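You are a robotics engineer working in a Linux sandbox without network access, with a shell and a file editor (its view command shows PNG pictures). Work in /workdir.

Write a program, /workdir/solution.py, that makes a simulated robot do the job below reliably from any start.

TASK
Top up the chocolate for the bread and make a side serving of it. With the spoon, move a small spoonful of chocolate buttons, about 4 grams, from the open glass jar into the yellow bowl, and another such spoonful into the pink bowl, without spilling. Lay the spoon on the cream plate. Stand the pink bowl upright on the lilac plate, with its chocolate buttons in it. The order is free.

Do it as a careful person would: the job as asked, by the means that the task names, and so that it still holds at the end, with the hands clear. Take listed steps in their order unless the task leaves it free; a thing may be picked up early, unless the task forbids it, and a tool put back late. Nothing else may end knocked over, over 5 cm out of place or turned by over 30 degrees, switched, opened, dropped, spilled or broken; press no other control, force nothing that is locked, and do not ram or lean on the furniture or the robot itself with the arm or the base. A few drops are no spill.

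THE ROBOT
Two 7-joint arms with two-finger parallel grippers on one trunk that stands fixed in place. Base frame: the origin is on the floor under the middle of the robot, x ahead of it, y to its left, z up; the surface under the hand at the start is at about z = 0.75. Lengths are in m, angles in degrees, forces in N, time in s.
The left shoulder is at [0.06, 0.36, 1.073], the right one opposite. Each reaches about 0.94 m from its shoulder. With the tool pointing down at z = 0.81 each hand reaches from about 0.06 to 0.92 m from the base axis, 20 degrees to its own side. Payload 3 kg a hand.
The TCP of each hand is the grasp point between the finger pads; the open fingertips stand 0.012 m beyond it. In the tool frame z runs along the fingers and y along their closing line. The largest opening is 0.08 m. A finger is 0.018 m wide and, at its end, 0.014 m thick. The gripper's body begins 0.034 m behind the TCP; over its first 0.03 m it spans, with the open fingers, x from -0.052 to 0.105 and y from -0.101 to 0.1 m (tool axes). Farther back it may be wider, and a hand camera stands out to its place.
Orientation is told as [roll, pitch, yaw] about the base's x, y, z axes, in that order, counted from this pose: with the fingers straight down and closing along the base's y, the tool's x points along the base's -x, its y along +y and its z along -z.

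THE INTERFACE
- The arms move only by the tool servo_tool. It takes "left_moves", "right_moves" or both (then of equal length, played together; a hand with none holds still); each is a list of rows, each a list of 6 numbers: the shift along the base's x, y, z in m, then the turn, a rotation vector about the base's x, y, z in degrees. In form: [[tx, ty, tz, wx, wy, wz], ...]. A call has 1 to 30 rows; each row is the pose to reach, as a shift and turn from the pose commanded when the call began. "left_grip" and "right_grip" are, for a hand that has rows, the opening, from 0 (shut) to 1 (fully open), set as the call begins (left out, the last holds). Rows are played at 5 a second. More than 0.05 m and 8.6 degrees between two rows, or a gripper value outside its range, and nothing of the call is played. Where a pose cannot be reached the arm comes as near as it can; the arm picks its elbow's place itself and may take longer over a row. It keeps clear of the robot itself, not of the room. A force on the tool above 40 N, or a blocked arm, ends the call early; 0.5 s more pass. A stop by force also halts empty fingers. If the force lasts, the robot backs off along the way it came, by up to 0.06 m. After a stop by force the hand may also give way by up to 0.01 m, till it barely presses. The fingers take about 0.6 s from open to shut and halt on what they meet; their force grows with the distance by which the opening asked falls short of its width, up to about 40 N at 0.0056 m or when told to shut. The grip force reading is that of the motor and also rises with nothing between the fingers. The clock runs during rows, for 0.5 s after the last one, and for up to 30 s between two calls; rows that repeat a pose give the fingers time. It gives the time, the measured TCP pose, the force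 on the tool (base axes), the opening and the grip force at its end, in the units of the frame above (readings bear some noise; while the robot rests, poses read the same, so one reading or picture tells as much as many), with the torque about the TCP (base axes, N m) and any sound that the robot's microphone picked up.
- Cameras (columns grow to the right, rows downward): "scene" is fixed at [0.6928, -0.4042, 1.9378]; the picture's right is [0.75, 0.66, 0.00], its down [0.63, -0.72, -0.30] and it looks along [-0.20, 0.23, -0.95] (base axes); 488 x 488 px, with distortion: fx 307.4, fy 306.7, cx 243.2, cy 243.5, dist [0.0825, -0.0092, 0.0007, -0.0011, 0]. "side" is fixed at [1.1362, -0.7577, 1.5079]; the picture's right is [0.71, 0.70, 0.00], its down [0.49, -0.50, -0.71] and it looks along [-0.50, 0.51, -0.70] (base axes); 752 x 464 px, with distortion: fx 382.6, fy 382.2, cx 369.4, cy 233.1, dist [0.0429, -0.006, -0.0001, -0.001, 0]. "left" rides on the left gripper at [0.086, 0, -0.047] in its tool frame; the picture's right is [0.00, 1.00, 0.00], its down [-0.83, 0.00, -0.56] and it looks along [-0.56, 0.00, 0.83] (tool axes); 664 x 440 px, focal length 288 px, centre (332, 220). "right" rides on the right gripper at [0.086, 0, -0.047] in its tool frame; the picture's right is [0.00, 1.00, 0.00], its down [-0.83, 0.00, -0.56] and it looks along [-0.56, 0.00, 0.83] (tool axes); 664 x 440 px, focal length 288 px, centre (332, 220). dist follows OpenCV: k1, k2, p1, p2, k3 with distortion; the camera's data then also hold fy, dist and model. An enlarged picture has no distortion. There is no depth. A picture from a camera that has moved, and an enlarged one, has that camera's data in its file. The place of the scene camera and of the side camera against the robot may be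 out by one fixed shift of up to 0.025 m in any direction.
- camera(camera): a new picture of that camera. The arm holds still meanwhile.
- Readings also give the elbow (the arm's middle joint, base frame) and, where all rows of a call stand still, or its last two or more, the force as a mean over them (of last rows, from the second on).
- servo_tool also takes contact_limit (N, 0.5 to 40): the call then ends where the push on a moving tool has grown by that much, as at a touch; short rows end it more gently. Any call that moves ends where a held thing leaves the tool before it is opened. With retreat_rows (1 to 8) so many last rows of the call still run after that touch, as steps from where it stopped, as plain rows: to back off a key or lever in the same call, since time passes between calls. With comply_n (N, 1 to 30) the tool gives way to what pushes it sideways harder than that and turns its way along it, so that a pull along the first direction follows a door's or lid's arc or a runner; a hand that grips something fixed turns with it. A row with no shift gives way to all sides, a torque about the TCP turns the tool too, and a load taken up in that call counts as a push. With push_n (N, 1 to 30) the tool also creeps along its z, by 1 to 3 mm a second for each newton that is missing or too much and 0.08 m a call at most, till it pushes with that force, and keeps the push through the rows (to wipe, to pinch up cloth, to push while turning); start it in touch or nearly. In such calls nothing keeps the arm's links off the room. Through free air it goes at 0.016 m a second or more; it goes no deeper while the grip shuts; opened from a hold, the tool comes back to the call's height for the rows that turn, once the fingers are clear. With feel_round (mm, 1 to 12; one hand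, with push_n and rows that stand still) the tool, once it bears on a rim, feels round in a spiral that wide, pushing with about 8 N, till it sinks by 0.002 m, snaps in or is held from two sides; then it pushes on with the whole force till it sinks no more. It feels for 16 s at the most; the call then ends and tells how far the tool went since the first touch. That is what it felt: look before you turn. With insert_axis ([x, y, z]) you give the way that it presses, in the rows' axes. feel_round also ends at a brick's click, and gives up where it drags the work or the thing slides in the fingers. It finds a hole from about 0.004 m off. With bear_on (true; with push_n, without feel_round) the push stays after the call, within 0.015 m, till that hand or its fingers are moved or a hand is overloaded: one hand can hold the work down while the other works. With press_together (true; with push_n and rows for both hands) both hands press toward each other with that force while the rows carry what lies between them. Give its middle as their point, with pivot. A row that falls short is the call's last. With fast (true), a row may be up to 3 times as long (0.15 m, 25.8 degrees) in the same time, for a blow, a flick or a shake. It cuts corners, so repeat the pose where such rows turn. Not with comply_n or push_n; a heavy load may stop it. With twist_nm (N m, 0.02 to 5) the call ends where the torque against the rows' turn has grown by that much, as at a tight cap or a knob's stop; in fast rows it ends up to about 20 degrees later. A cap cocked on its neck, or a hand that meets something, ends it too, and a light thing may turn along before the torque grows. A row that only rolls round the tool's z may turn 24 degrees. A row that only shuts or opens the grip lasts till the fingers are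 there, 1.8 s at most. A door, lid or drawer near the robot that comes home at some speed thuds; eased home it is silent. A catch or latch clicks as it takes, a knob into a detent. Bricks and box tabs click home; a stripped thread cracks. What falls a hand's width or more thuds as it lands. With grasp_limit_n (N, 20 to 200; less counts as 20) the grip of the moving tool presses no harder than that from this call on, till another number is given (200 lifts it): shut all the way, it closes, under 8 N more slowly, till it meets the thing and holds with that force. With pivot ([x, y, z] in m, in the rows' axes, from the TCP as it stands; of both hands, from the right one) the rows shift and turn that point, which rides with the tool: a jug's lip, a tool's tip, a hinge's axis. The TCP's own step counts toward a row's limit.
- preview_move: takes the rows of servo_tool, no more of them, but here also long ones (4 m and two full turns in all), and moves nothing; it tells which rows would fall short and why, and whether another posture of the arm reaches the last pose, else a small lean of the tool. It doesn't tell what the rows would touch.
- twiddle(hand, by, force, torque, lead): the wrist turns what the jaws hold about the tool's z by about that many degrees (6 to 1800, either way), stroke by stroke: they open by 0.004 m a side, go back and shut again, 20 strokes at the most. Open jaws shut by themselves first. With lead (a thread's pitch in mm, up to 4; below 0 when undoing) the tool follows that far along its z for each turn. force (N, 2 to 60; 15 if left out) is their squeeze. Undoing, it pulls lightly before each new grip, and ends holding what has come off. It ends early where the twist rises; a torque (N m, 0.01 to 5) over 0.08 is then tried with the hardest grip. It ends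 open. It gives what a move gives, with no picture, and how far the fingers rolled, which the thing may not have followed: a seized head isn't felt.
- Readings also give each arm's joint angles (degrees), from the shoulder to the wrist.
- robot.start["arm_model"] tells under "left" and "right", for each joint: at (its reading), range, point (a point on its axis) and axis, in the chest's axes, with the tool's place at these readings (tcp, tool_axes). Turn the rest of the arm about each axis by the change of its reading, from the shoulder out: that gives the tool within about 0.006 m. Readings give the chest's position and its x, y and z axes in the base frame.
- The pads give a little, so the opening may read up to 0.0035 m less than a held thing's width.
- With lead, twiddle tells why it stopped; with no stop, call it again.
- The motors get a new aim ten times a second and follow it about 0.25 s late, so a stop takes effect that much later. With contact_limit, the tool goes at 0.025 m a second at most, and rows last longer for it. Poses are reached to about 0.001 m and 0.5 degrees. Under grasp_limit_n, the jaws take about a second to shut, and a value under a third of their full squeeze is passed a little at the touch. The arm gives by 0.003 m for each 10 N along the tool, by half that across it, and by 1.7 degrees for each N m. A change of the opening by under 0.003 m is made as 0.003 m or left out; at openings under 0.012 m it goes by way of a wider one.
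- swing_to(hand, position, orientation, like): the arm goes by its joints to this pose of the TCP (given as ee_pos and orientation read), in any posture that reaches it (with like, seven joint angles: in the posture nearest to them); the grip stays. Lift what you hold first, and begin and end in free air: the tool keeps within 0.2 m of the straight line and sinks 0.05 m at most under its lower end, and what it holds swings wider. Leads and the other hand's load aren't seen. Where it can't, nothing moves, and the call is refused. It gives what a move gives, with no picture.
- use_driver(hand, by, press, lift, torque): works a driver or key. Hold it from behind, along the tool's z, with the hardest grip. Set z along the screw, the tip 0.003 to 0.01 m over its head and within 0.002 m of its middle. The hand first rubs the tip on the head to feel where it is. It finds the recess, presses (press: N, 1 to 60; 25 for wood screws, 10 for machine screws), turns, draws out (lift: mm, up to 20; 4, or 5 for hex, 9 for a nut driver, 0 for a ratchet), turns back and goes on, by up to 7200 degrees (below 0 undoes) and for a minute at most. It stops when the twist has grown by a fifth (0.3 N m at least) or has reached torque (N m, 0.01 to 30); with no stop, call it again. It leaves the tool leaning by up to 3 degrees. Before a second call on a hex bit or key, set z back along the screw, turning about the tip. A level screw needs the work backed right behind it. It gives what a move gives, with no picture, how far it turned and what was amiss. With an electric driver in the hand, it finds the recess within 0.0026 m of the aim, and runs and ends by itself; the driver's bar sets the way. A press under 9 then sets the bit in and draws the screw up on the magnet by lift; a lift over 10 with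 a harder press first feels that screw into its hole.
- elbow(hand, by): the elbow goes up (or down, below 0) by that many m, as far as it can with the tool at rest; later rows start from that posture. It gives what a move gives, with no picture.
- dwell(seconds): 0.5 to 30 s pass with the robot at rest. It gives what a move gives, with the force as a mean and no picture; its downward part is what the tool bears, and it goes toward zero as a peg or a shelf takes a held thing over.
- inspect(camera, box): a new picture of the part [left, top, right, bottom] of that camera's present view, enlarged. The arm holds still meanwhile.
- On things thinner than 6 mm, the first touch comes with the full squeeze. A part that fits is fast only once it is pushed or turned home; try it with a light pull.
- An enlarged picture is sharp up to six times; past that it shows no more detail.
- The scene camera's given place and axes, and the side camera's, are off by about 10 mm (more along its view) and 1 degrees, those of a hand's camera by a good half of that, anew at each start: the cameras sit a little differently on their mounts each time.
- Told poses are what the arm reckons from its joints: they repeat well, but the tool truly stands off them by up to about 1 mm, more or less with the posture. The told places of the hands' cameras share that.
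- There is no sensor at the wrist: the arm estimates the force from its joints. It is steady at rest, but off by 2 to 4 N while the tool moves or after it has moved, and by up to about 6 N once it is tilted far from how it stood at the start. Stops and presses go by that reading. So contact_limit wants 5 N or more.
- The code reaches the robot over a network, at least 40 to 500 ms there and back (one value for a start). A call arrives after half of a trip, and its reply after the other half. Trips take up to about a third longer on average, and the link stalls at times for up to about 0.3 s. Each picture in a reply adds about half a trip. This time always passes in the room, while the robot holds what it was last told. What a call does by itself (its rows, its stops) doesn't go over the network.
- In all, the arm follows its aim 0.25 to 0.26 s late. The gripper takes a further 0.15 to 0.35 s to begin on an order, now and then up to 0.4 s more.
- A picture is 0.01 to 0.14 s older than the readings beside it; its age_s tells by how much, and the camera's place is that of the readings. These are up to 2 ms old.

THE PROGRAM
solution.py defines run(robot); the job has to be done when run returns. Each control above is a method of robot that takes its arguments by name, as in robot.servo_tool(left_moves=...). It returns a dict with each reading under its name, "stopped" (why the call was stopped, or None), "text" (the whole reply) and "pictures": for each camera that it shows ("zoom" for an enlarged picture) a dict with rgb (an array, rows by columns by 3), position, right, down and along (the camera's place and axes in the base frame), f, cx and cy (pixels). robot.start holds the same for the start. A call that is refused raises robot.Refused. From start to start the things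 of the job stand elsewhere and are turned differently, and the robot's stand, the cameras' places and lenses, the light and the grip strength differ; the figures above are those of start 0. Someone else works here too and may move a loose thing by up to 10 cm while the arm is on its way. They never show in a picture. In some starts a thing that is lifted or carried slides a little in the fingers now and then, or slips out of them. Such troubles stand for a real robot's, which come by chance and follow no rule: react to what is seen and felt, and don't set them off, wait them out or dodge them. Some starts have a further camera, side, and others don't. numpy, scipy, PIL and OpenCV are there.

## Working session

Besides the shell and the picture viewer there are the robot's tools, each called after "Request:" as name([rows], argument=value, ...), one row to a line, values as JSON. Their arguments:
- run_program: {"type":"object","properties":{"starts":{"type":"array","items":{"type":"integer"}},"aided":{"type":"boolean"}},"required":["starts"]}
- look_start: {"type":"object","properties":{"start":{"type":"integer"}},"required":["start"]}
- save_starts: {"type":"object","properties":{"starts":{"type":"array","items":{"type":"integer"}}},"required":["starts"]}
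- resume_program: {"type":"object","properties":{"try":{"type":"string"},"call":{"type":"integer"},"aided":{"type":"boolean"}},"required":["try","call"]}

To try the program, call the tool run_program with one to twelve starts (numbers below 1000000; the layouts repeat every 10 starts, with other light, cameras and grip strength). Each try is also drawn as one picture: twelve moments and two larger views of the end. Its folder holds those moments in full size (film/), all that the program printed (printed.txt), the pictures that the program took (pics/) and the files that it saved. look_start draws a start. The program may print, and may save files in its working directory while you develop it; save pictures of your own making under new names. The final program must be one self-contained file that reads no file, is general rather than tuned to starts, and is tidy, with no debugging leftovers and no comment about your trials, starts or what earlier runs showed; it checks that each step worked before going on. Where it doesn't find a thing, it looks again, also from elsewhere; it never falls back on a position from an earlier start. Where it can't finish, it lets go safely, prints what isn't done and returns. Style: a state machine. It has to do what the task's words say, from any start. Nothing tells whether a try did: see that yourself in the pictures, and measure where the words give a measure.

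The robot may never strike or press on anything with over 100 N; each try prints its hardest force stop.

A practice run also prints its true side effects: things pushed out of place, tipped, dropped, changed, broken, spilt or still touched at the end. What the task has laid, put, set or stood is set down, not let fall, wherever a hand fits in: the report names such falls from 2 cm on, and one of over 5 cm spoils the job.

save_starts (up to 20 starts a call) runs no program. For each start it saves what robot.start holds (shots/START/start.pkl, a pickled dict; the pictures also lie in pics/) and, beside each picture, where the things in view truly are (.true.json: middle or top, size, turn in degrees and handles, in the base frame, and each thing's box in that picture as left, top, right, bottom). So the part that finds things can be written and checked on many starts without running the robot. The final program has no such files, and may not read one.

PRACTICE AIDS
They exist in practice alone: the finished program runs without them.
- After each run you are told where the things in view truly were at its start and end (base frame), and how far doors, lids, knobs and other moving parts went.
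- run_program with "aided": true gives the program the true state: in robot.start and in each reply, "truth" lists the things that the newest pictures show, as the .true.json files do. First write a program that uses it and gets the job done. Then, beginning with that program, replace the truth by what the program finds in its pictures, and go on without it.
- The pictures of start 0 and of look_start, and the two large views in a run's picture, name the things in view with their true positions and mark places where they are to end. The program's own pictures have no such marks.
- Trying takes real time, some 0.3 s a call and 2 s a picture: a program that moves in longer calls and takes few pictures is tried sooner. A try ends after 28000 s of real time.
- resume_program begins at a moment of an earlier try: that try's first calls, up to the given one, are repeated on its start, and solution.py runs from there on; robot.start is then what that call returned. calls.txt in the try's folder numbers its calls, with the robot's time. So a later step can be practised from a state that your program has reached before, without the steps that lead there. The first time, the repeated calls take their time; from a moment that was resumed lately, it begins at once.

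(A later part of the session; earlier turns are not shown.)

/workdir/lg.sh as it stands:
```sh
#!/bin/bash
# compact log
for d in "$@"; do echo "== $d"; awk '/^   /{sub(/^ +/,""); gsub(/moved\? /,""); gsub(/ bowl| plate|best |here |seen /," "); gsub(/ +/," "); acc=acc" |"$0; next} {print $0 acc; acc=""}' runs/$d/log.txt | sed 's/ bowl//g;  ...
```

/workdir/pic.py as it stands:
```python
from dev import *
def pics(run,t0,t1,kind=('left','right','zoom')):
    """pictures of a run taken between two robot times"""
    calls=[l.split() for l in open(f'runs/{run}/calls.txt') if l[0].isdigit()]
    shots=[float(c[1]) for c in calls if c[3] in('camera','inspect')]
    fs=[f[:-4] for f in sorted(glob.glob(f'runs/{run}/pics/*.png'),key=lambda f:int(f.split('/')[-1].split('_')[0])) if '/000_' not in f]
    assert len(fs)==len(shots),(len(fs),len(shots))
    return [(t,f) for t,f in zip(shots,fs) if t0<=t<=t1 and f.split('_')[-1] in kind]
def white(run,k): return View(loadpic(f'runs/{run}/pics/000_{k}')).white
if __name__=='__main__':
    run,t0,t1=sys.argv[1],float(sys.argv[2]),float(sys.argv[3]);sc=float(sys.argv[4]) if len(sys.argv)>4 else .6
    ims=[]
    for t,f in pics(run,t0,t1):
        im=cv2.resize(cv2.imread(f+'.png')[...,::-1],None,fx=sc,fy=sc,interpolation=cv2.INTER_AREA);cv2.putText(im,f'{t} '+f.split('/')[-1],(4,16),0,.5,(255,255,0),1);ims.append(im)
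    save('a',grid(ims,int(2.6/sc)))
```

View /workdir/v/a.png

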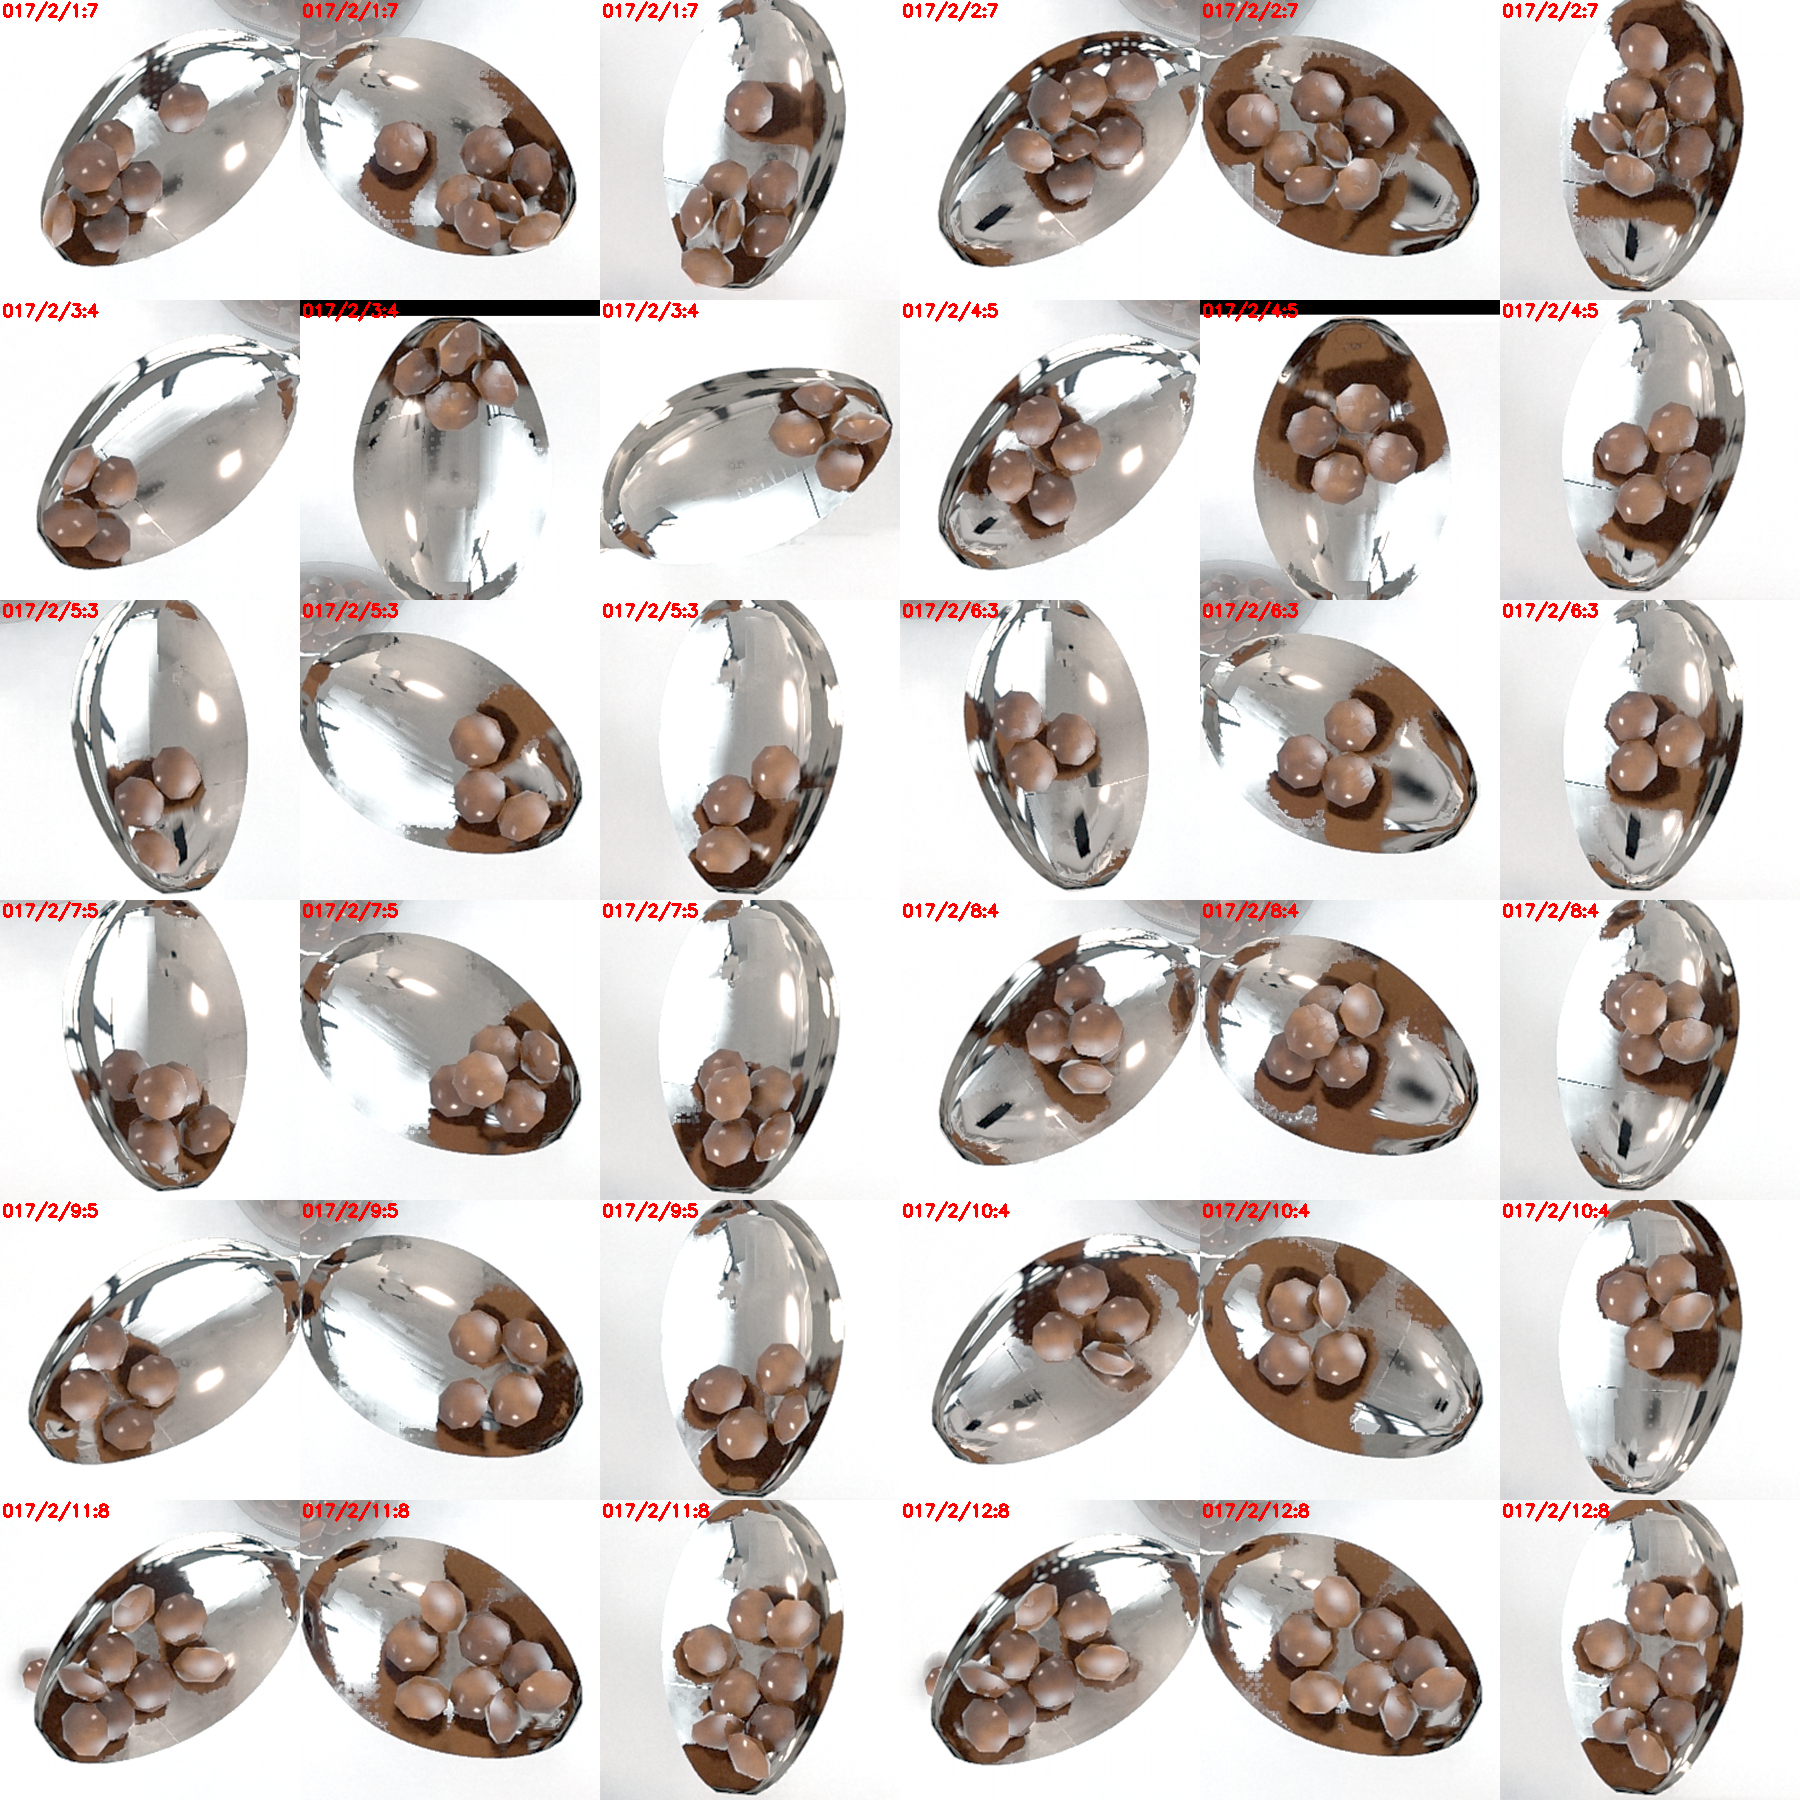

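View /workdir/runs/017_start3/film.png

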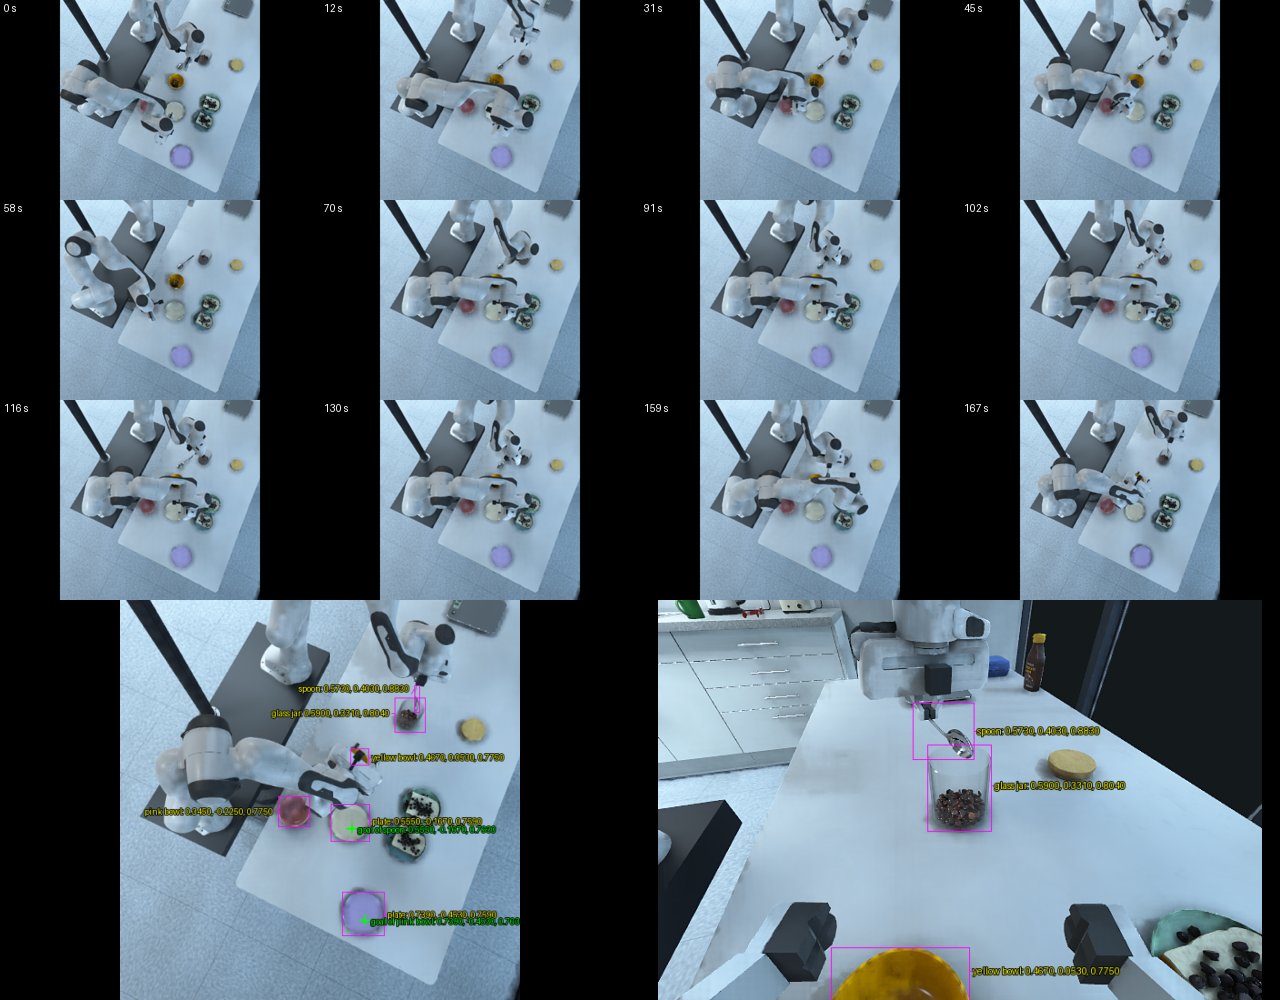

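```bash
cd /workdir && tail -22 runs/017_start3/calls.txt | cut -c1-220; ls runs/017_start3/film; OMP_NUM_THREADS=1 python3 pic.py 017_start3 84 170 .45
```

```text
76 122.0 s servo_tool
77 125.8 s servo_tool
78 126.7 s servo_tool
79 127.7 s servo_tool
80 129.8 s servo_tool
81 131.5 s servo_tool
82 133.5 s servo_tool
83 135.7 s servo_tool
84 136.6 s servo_tool
85 138.9 s swing_to
86 140.0 s servo_tool
87 142.8 s swing_to
88 143.1 s inspect
89 149.3 s swing_to
90 149.6 s inspect
91 156.8 s swing_to
92 157.0 s inspect
93 158.7 s servo_tool
94 161.1 s swing_to
95 161.3 s camera
96 165.1 s swing_to
97 167.2 s servo_tool
00_0s.png
01_12s.png
02_31s.png
03_45s.png
04_58s.png
05_70s.png
06_91s.png
07_102s.png
08_116s.png
09_130s.png
10_159s.png
11_167s.png
```

View /workdir/v/a.png

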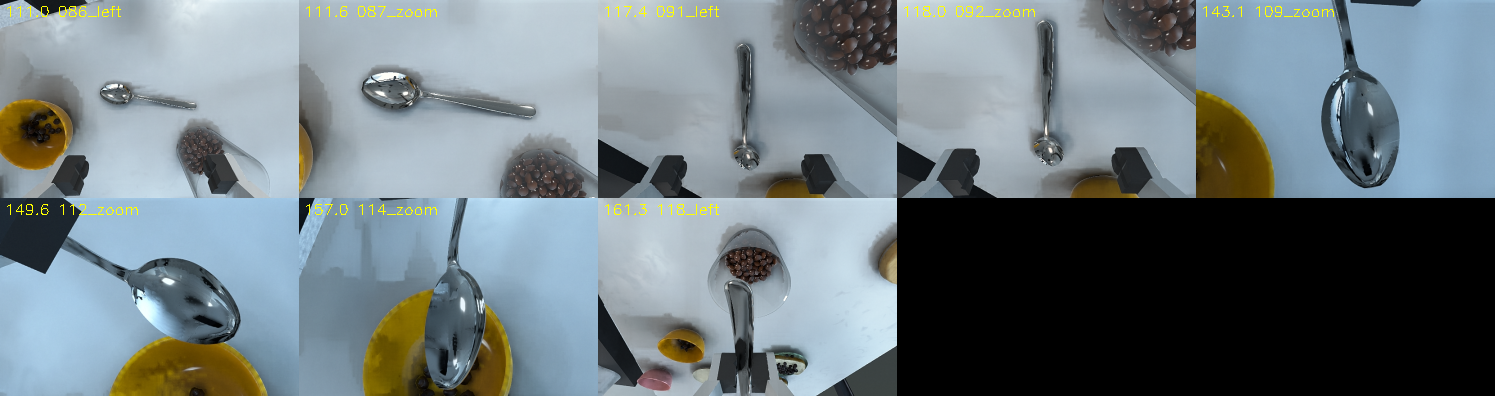

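```bash
cd /workdir && ./lg.sh 014_start5 014_start1 | cut -c1-130 | grep -v "^[0-9]* scoop"; for d in runs/01[0-2]*; do echo == $d; cat $d/log.txt $d/printed.txt 2>/dev/null | cut -c1-170 | head -24; done
```

```text
== 014_start5
70 survey -> choose 
96 fetch_spoon !! Trouble(the spoon is not in the fingers) |fit 1 0.24 |fit 1 0.24 |fit 1 0.24 |fit 1 0.27
109 recover -> choose 
144 fetch_spoon -> choose (left, (-0.035, 0)) |fit 1 -0.0 |fit 1 0.1 |fit 1 0.2 |fit 1 0.2 |fit 1 0.19 |fit 1 0.19
147 inspect !! Trouble(the spoon is not in the fingers)
158 recover -> choose 
181 fetch_spoon -> choose (left, (-0.035, 0)) |fit 1 -0.0 |fit 1 0.25 |fit 1 0.16 |fit 1 0.16
200 inspect -> shift_spoon 0 yellow: 0, pink: 0 slip [-1.1 -5.7 -2.3] d 0.0145 0.0092 |fit 3 0.32
223 shift_spoon -> choose 
260 fetch_spoon -> choose (left, (-0.035, 0)) |fit 1 0.12 |fit 1 0.12 |fit 1 0.15 |fit 1 0.15 |fit 1 0.2 |fit 1 0.2
280 inspect -> shift_spoon 0 yellow: 0, pink: 0 slip [-1.8 -4.1 0.7] d 0.0145 0.009 |fit 3 0.27
303 shift_spoon -> choose 
342 fetch_spoon -> choose (left, (-0.035, 0)) |fit 1 -0.0 |fit 1 0.13 |fit 1 0.17 |fit 1 0.18 |fit 1 0.2 |fit 1 0.2
362 inspect -> shift_spoon 0 yellow: 0, pink: 0 slip [-2.9 -6.2 0.1] d 0.0145 0.009 |fit 3 0.34
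385 shift_spoon -> choose 
418 fetch_spoon -> choose (left, (-0.035, 0)) |fit 1 0.19 |fit 1 0.19 |fit 1 0.22 |fit 1 0.22
438 inspect -> scoop 0 yellow: 0, pink: 0 slip [-2.7 -1.5 -1.1] d 0.0145 0.0097 |fit 3 0.42
475 inspect -> scoop 8 yellow: 0, pink: 0 slip [-2. -0.7 4.1] d 0.0145 0.0095 |fit 3 0.46
522 inspect -> scoop 1 yellow: 0, pink: 0 slip [-3.2 0.8 11.5] d 0.016 0.0092 |fit 3 0.47
569 inspect -> empty_spoon 4 yellow: 0, pink: 0 slip [-3.6 1. 20.8] d 0.0133 0.0092 |fit 3 0.45
589 empty_spoon -> inspect |jar False 0.97 0.96 1.00
612 inspect -> shift_spoon 0 yellow: 0, pink: 0 slip [-3.7 1.1 21.3] d 0.0133 0.0092 |fit 3 0.4
635 shift_spoon -> choose 
668 fetch_spoon -> choose (left, (-0.035, 0)) |fit 1 0.24 |fit 1 0.24 |fit 1 0.29 |fit 1 0.29
688 inspect -> scoop 0 yellow: 0, pink: 0 slip [-1.4 0.7 0.2] d 0.0133 0.0097 |fit 3 0.41
732 inspect -> scoop 3 yellow: 0, pink: 0 slip [-1.5 1.4 5.4] d 0.0133 0.0097 |fit 3 0.44
780 inspect -> pour 5 yellow: 0, pink: 0 slip [-2. 2.5 15.1] d 0.0118 0.0097 |fit 3 0.47
806 pour -> inspect |yellow False 0.73 0.73 1.00 |yellow False 0.52 0.52 1.00
822 inspect -> scoop 0 yellow: 5, pink: 0 slip [-2.6 1.9 15.8] d 0.0118 0.0097 |fit 3 0.39
869 inspect -> pour 5 yellow: 5, pink: 0 slip [-3.1 2.3 25.3] d 0.0118 0.0097 |fit 3 0.45
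896 pour -> inspect |pink False 0.90 0.90 1.00 |pink False 0.57 0.57 1.00
912 inspect -> lay_spoon 0 yellow: 5, pink: 5 slip [-3.1 1.6 25.4] d 0.0118 0.0097 |fit 3 0.37
948 lay_spoon -> choose |cream False 0.76 0.76 0.49 |cream False 0.13 0.13 0.21 |fit 1 0.19 |fit 1 0.22 |fit 1 0.19 |fit 1 0.21
971 fetch_bowl -> choose |pink False 0.95 0.95 1.00 |pink False 0.85 0.85 0.83
1000 stand_bowl -> choose |lilac False 0.64 0.64 0.44 |lilac False 0.47 0.47 0.34
1027 fetch_bowl !! Trouble(the lilac plate is not to be seen)
1061 fetch_bowl !! Trouble(the lilac plate is not to be seen)
ring 0.3888888888888889 jar: [0.707, 0.303, 0.75], yellow: [0.61, 0.009, 0.75], cream plate: [0.461, -0.313, 0.75], lilac plate: [
== 014_start1
69 survey -> choose 
93 fetch_spoon -> choose (left, (-0.035, 0)) |fit 1 0.21 |fit 1 0.21 |fit 1 0.34 |fit 1 0.33
113 inspect -> scoop 0 yellow: 0, pink: 0 slip [ 2.8 -0.6 -0.5] d 0.0145 0.0098 |fit 3 0.33
155 inspect -> scoop 3 yellow: 0, pink: 0 slip [ 2.5 -0.5 7.9] d 0.0145 0.0098 |fit 3 0.47
198 inspect -> scoop 8 yellow: 0, pink: 0 slip [ 2.5 -0.9 14.4] d 0.013 0.0098 |fit 3 0.44
248 inspect -> pour 5 yellow: 0, pink: 0 slip [ 1.6 0.1 22.9] d 0.0145 0.0098 |fit 3 0.4
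273 pour -> inspect |yellow False 0.75 0.75 1.00 |yellow False 0.57 0.57 1.00
282 inspect -> shift_spoon 0 yellow: 5, pink: 0 slip [ 2.3 -0. 23.1] d 0.0145 0.0098 |fit 3 0.36
300 shift_spoon -> choose 
329 fetch_spoon -> choose (left, (-0.035, 0)) |fit 1 0.29 |fit 1 0.28 |fit 1 0.27 |fit 1 0.27
348 inspect -> scoop 0 yellow: 5, pink: 0 slip [ 0. -1.4 -1.2] d 0.0145 0.0097 |fit 3 0.24
398 inspect -> scoop 4 yellow: 5, pink: 0 slip [ 0.3 -0.3 10.3] d 0.0145 0.0097 |fit 3 0.5 |fit 3 0.36
449 inspect -> pour 6 yellow: 5, pink: 0 slip [ 0.2 -0.1 20.1] d 0.0136 0.0098 |fit 3 0.39
472 pour -> inspect |pink False 0.78 0.78 1.00 |pink False 0.50 0.50 1.00
489 inspect -> lay_spoon 0 yellow: 5, pink: 6 slip [-0.5 0.2 21. ] d 0.0136 0.0097 |fit 3 0.36
523 lay_spoon -> choose |cream False 0.76 0.76 0.51 |cream False 0.14 0.14 0.20 |fit 1 0.15 |fit 1 0.15 |fit 1 0.04
554 fetch_bowl -> choose |pink False 0.95 0.95 1.00 |pink False 0.87 0.87 0.84
584 stand_bowl -> choose |lilac False 0.25 0.25 0.41 |lilac False 0.18 0.17 0.32
616 fetch_bowl !! Trouble(the lilac plate is not to be seen)
621 recover -> choose 
653 fetch_bowl !! Trouble(the lilac plate is not to be seen)
658 recover -> choose 
ring 0.2777777777777778 jar: [0.64, 0.448, 0.75], yellow: [0.605, 0.034, 0.75], cream plate: [0.438, -0.344, 0.75], lilac plate: [
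== runs/010_start20
jar 0.2 yellow 0.8 pink 0.3 cream 9.5 lilac 8.5 56.2
Traceback (most recent call last):
  File "solution.py", line 1084, in run
    try: f(robot)
         ~^^^^^^^
  File "solution.py", line 1094, in run
    log(sp.pick(L,SCOOPING_GRASP),sp.hold[:3,3],((F.spoon[:3,3]-T['spoon']['centre'])@S[:3,:3]*1000).round(1))
        ~~~~~~~^^^^^^^^^^^^^^^^^^
  File "solution.py", line 994, in pick
    self.check_grip()
    ~~~~~~~~~~~~~~~^^
  File "solution.py", line 963, in check_grip
    raise Trouble("the spoon is not in the fingers")
<run_path>.Trouble: the spoon is not in the fingers

EXC
== runs/010_start27
jar 0.8 yellow 1.5 pink 0.7 cream 13.9 lilac 17.0 73.5
True [-0.0347  0.      0.0132] [-3.3 -0.4 -9. ]
0 (0.0137, 0.04) 5 0.36 [ 3.7  0.2 -0.2] [-1.1 -0.5  0.1] 0.0095 [0.6779 0.2372 0.75  ] 144.3
1 (0.0194, 0.04) 5 0.45 [ -0.8   0.1 -11.8] [-0.1  4.4 -0.1] 0.0095 [0.6779 0.2375 0.75  ] 207.7
2 (0.0155, 0.04) 5 0.5 [ -4.6   0.4 -27.4] [ 2.1 11.3  0.1] 0.0095 [0.6782 0.2375 0.75  ] 271.0
3 (0.018, 0.04) 5 0.41 [ -1.5  -0.8 -15.6] [-0.8  6.3 -0.2] 0.0091 [0.678  0.2379 0.75  ] 325.2
4 (0.0143, 0.04) 5 0.46 [ -4.   -0.  -13.5] [-1.   5.7  0.1] 0.0088 [0.6779 0.2379 0.75  ] 374.7
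5 (0.0141, 0.04) 5 0.46 [ -2.    0.8 -18.5] [0.4 7.9 0.4] 0.0088 [0.678 0.238 0.75 ] 424.1
6 (0.019, 0.04) 5 0.44 [ -3.  -0. -15.] [0.3 6.3 0. ] 0.0084 [0.6784 0.2378 0.75  ] 472.4
== runs/011_start21
pick the left arm was stopped: stopped in row 6 (left hand): the held thing left the tool; the commanded pose is now the measured one
0 None 3 0.33 tip [ -0.3   1.6 -12.2] piv [0.6 4.2 0.5] tot 4.0 0.0095 [0.6401 0.4501] 141.3
1 (0.002, 0.0343, 0.0138, 2.0) 3 0.49 tip [ -1.5   0.1 -19.2] piv [0.2 7.9 0.2] tot 11.9 0.0091 [0.6404 0.4499] 188.9
2 (0.004, 0.0334, 0.0124, 10.0) 3 0.44 tip [-0.1  0.5 -1.8] piv [-0.3  0.8  0.2] tot 12.6 0.0091 [0.6404 0.45  ] 234.8
3 (0.0052, 0.0311, 0.0208, 10.0) 3 0.38 tip [ 0.2  0.2 -1.3] piv [0.2 0.5 0.1] tot 13.1 0.0091 [0.6403 0.4502] 279.6
4 (0.0217, 0.0312, 0.0185, 2.0) 3 0.44 tip [ -6.5  -2.8 -22.7] piv [ 0.8  9.7 -1.1] tot 22.8 0.0088 [0.6402 0.4501] 324.4
5 (0.0204, 0.0349, 0.019, 10.0) 3 0.41 tip [ -1.1   1.1 -13.7] piv [0.1 5.8 0.4] tot 28.7 0.0088 [0.6401 0.4509] 369.3
6 None 3 0.42 tip [-0.5  0.9 -3.1] piv [0.3 0.4 0.3] tot 0.1 0.0095 [0.6402 0.4513] 460.4
7 (-0.0031, 0.0382, 0.0168, 2.0) 3 0.42 tip [ 0.5 -1.  -9.1] piv [-0.   3.6 -0.2] tot 3.7 0.0095 [0.6401 0.4508] 506.8
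8 (-0.0001, 0.035, 0.0154, 10.0) 3 0.45 tip [ -2.9   0.4 -23.8] piv [ 0.7 10.2 -0.1] tot 13.9 0.0091 [0.6399 0.4509] 552.7
9 (-0.0022, 0.0293, 0.0188, 10.0) 3 0.41 tip [-0.7  0.9 -9.6] piv [-0.4  3.9  0.4] tot 17.7 0.0091 [0.64  0.451] 597.5
10 (0.0135, 0.0314, 0.0122, 10.0) 3 0.41 tip [ 0.5  0.2 -0.9] piv [-0.6  0.2  0.1] tot 17.9 0.0091 [0.6403 0.4508] 642.6
11 (0.0033, 0.0315, 0.0203, 2.0) 3 0.44 tip [ -1.   -1.6 -16.5] piv [ 1.2  7.1 -0.5] tot 25.0 0.0091 [0.64  0.451] 689.0
12 None 3 0.39 tip [  2.6   0.8 -12. ] piv [0.9 4.3 0.4] tot 4.3 0.0095 [0.6398 0.4511] 779.8
13 (0.008, 0.0358, 0.0206, 10.0) 3 0.45 tip [ -3.7  -0.  -20.1] piv [ 1.1  8.  -0.1] tot 12.3 0.0095 [0.64   0.4514] 824.5
14 (0.0059, 0.0379, 0.0141, 10.0) 3 0.44 tip [ -1.3  -2.2 -14.7] piv [-0.4  5.9 -0.9] tot 18.3 0.0091 [0.6403 0.4513] 869.6
== runs/011_start24
Traceback (most recent call last):
  File "solution.py", line 1096, in run
    try: f(robot)
         ~^^^^^^^
  File "solution.py", line 1129, in run
    fetch()
    ~~~~~^^
  File "solution.py", line 1126, in fetch
    if sp.pick(L,SCOOPING_GRASP): return inspect(None,[])
       ~~~~~~~^^^^^^^^^^^^^^^^^^
  File "solution.py", line 976, in pick
    arm.travel(arm.route(over, arm.chain.follow(self.grasp_posture(arm, goal), between(goal, over))[-1]))
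                               ~~~~~~~~~~~~~~~~~~~~~~~~~~~~~~~~~~~~~~~~~~~~~~~~~~~~~~~~~~~~~~~~~~~~^^^^
TypeError: 'NoneType' object is not subscriptable

EXC
== runs/011_start26
Traceback (most recent call last):
  File "solution.py", line 1096, in run
    try: f(robot)
         ~^^^^^^^
  File "solution.py", line 1129, in run
    fetch()
    ~~~~~^^
  File "solution.py", line 1126, in fetch
    if sp.pick(L,SCOOPING_GRASP): return inspect(None,[])
       ~~~~~~~^^^^^^^^^^^^^^^^^^
  File "solution.py", line 976, in pick
    arm.travel(arm.route(over, arm.chain.follow(self.grasp_posture(arm, goal), between(goal, over))[-1]))
                               ~~~~~~~~~~~~~~~~~~~~~~~~~~~~~~~~~~~~~~~~~~~~~~~~~~~~~~~~~~~~~~~~~~~~^^^^
TypeError: 'NoneType' object is not subscriptable

EXC
== runs/011_start28
pick the left arm was stopped: stopped in row 3 (left hand): the held thing left the tool; the commanded pose is now the measured one
0 None 3 0.34 tip [3.5 2.8 0.3] piv [ 3.9 -0.3  1.7] tot 0.0 0.0096 [0.5821 0.2986] 124.3
1 (-0.003, 0.0341, 0.0126, 2.0) 3 0.42 tip [-0.4  0.2 -3.3] piv [6.4 1.  0.1] tot 1.1 0.0092 [0.5818 0.2986] 166.2
2 (0.0106, 0.0314, 0.0153, 2.0) 3 0.42 tip [ 0.3 -0.5 -2.4] piv [ 4.3  0.9 -0.2] tot 2.0 0.0092 [0.582  0.2987] 207.5
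Traceback (most recent call last):
  File "solution.py", line 1096, in run
    try: f(robot)
         ~^^^^^^^
  File "solution.py", line 1134, in run
    hd=sp.approach('jar',into+(st+up)[::5]+OUT_OF_JAR);jar=room.things['jar'];L.laden=True;tails=[]
  File "solution.py", line 1040, in approach
    self.carry(self.poses([OVER_VESSEL], centre, heading)[0])
    ~~~~~~~~~~^^^^^^^^^^^^^^^^^^^^^^^^^^^^^^^^^^^^^^^^^^^^^^^
  File "solution.py", line 1023, in carry
    self.check_grip()
    ~~~~~~~~~~~~~~~^^
  File "solution.py", line 963, in check_grip
    raise Trouble("the spoon is not in the fingers")
<run_path>.Trouble: the spoon is not in the fingers

EXC
== runs/012_start0
{'name': 'spoon', 'centre': [0.529, 0.21, 0.759], 'size': [0.189, 0.039, 0.018], 'yaw': 92.0, 'tilt': 0, 'foot_top_z': [0.75, 0.768], 'handles': [[0.53, 0.184, 0.758]]}
lift 13
toA 14
dwell 15 15 16 17 18 0.0095
carry 18 17 19 19 19 19 0.0095
tilt 19 21 21 21 0.0094
updown 22 22 21 22 22 23 0.0094 40.1
== runs/012_start21
{'name': 'spoon', 'centre': [0.406, 0.185, 0.759], 'size': [0.189, 0.039, 0.018], 'yaw': -21.0, 'tilt': 0, 'foot_top_z': [0.75, 0.768], 'handles': [[0.381, 0.194, 0.758]]
lift 14
toA 13
dwell 14 15 16 18 19 0.0095
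carry 19 20 21 20 20 22 0.0095
tilt 21 21 21 23 0.0095
updown 22 23 23 23 23 24 0.0095 29.8
== runs/012_start27
{'name': 'spoon', 'centre': [0.416, 0.23, 0.759], 'size': [0.189, 0.039, 0.018], 'yaw': 18.0, 'tilt': 0, 'foot_top_z': [0.75, 0.768], 'handles': [[0.391, 0.222, 0.758]]}
lift 15
toA 13
dwell 14 15 16 16 17 0.0095
carry 18 18 30 30 31 30 0.0095
tilt 32 32 31 31 0.0095
updown 32 32 32 32 34 32 0.0095 38.2
== runs/012_start31
{'name': 'spoon', 'centre': [0.406, 0.185, 0.759], 'size': [0.189, 0.039, 0.018], 'yaw': -21.0, 'tilt': 0, 'foot_top_z': [0.75, 0.768], 'handles': [[0.381, 0.194, 0.758]]
lift 15
toA 13
dwell 14 15 16 17 18 0.0096
carry 18 18 20 20 21 20 0.0096
tilt 21 21 23 23 0.0096
updown 22 22 23 23 23 46 0.0096 34.0
== runs/012_start47
{'name': 'spoon', 'centre': [0.416, 0.23, 0.759], 'size': [0.189, 0.039, 0.018], 'yaw': 18.0, 'tilt': 0, 'foot_top_z': [0.75, 0.768], 'handles': [[0.391, 0.222, 0.758]]}
lift 14
toA 14
dwell 15 15 16 17 18 0.0095
carry 18 17 19 18 21 19 0.0095
tilt 20 19 21 22 0.0095
updown 21 20 21 22 22 23 0.0095 39.8
```

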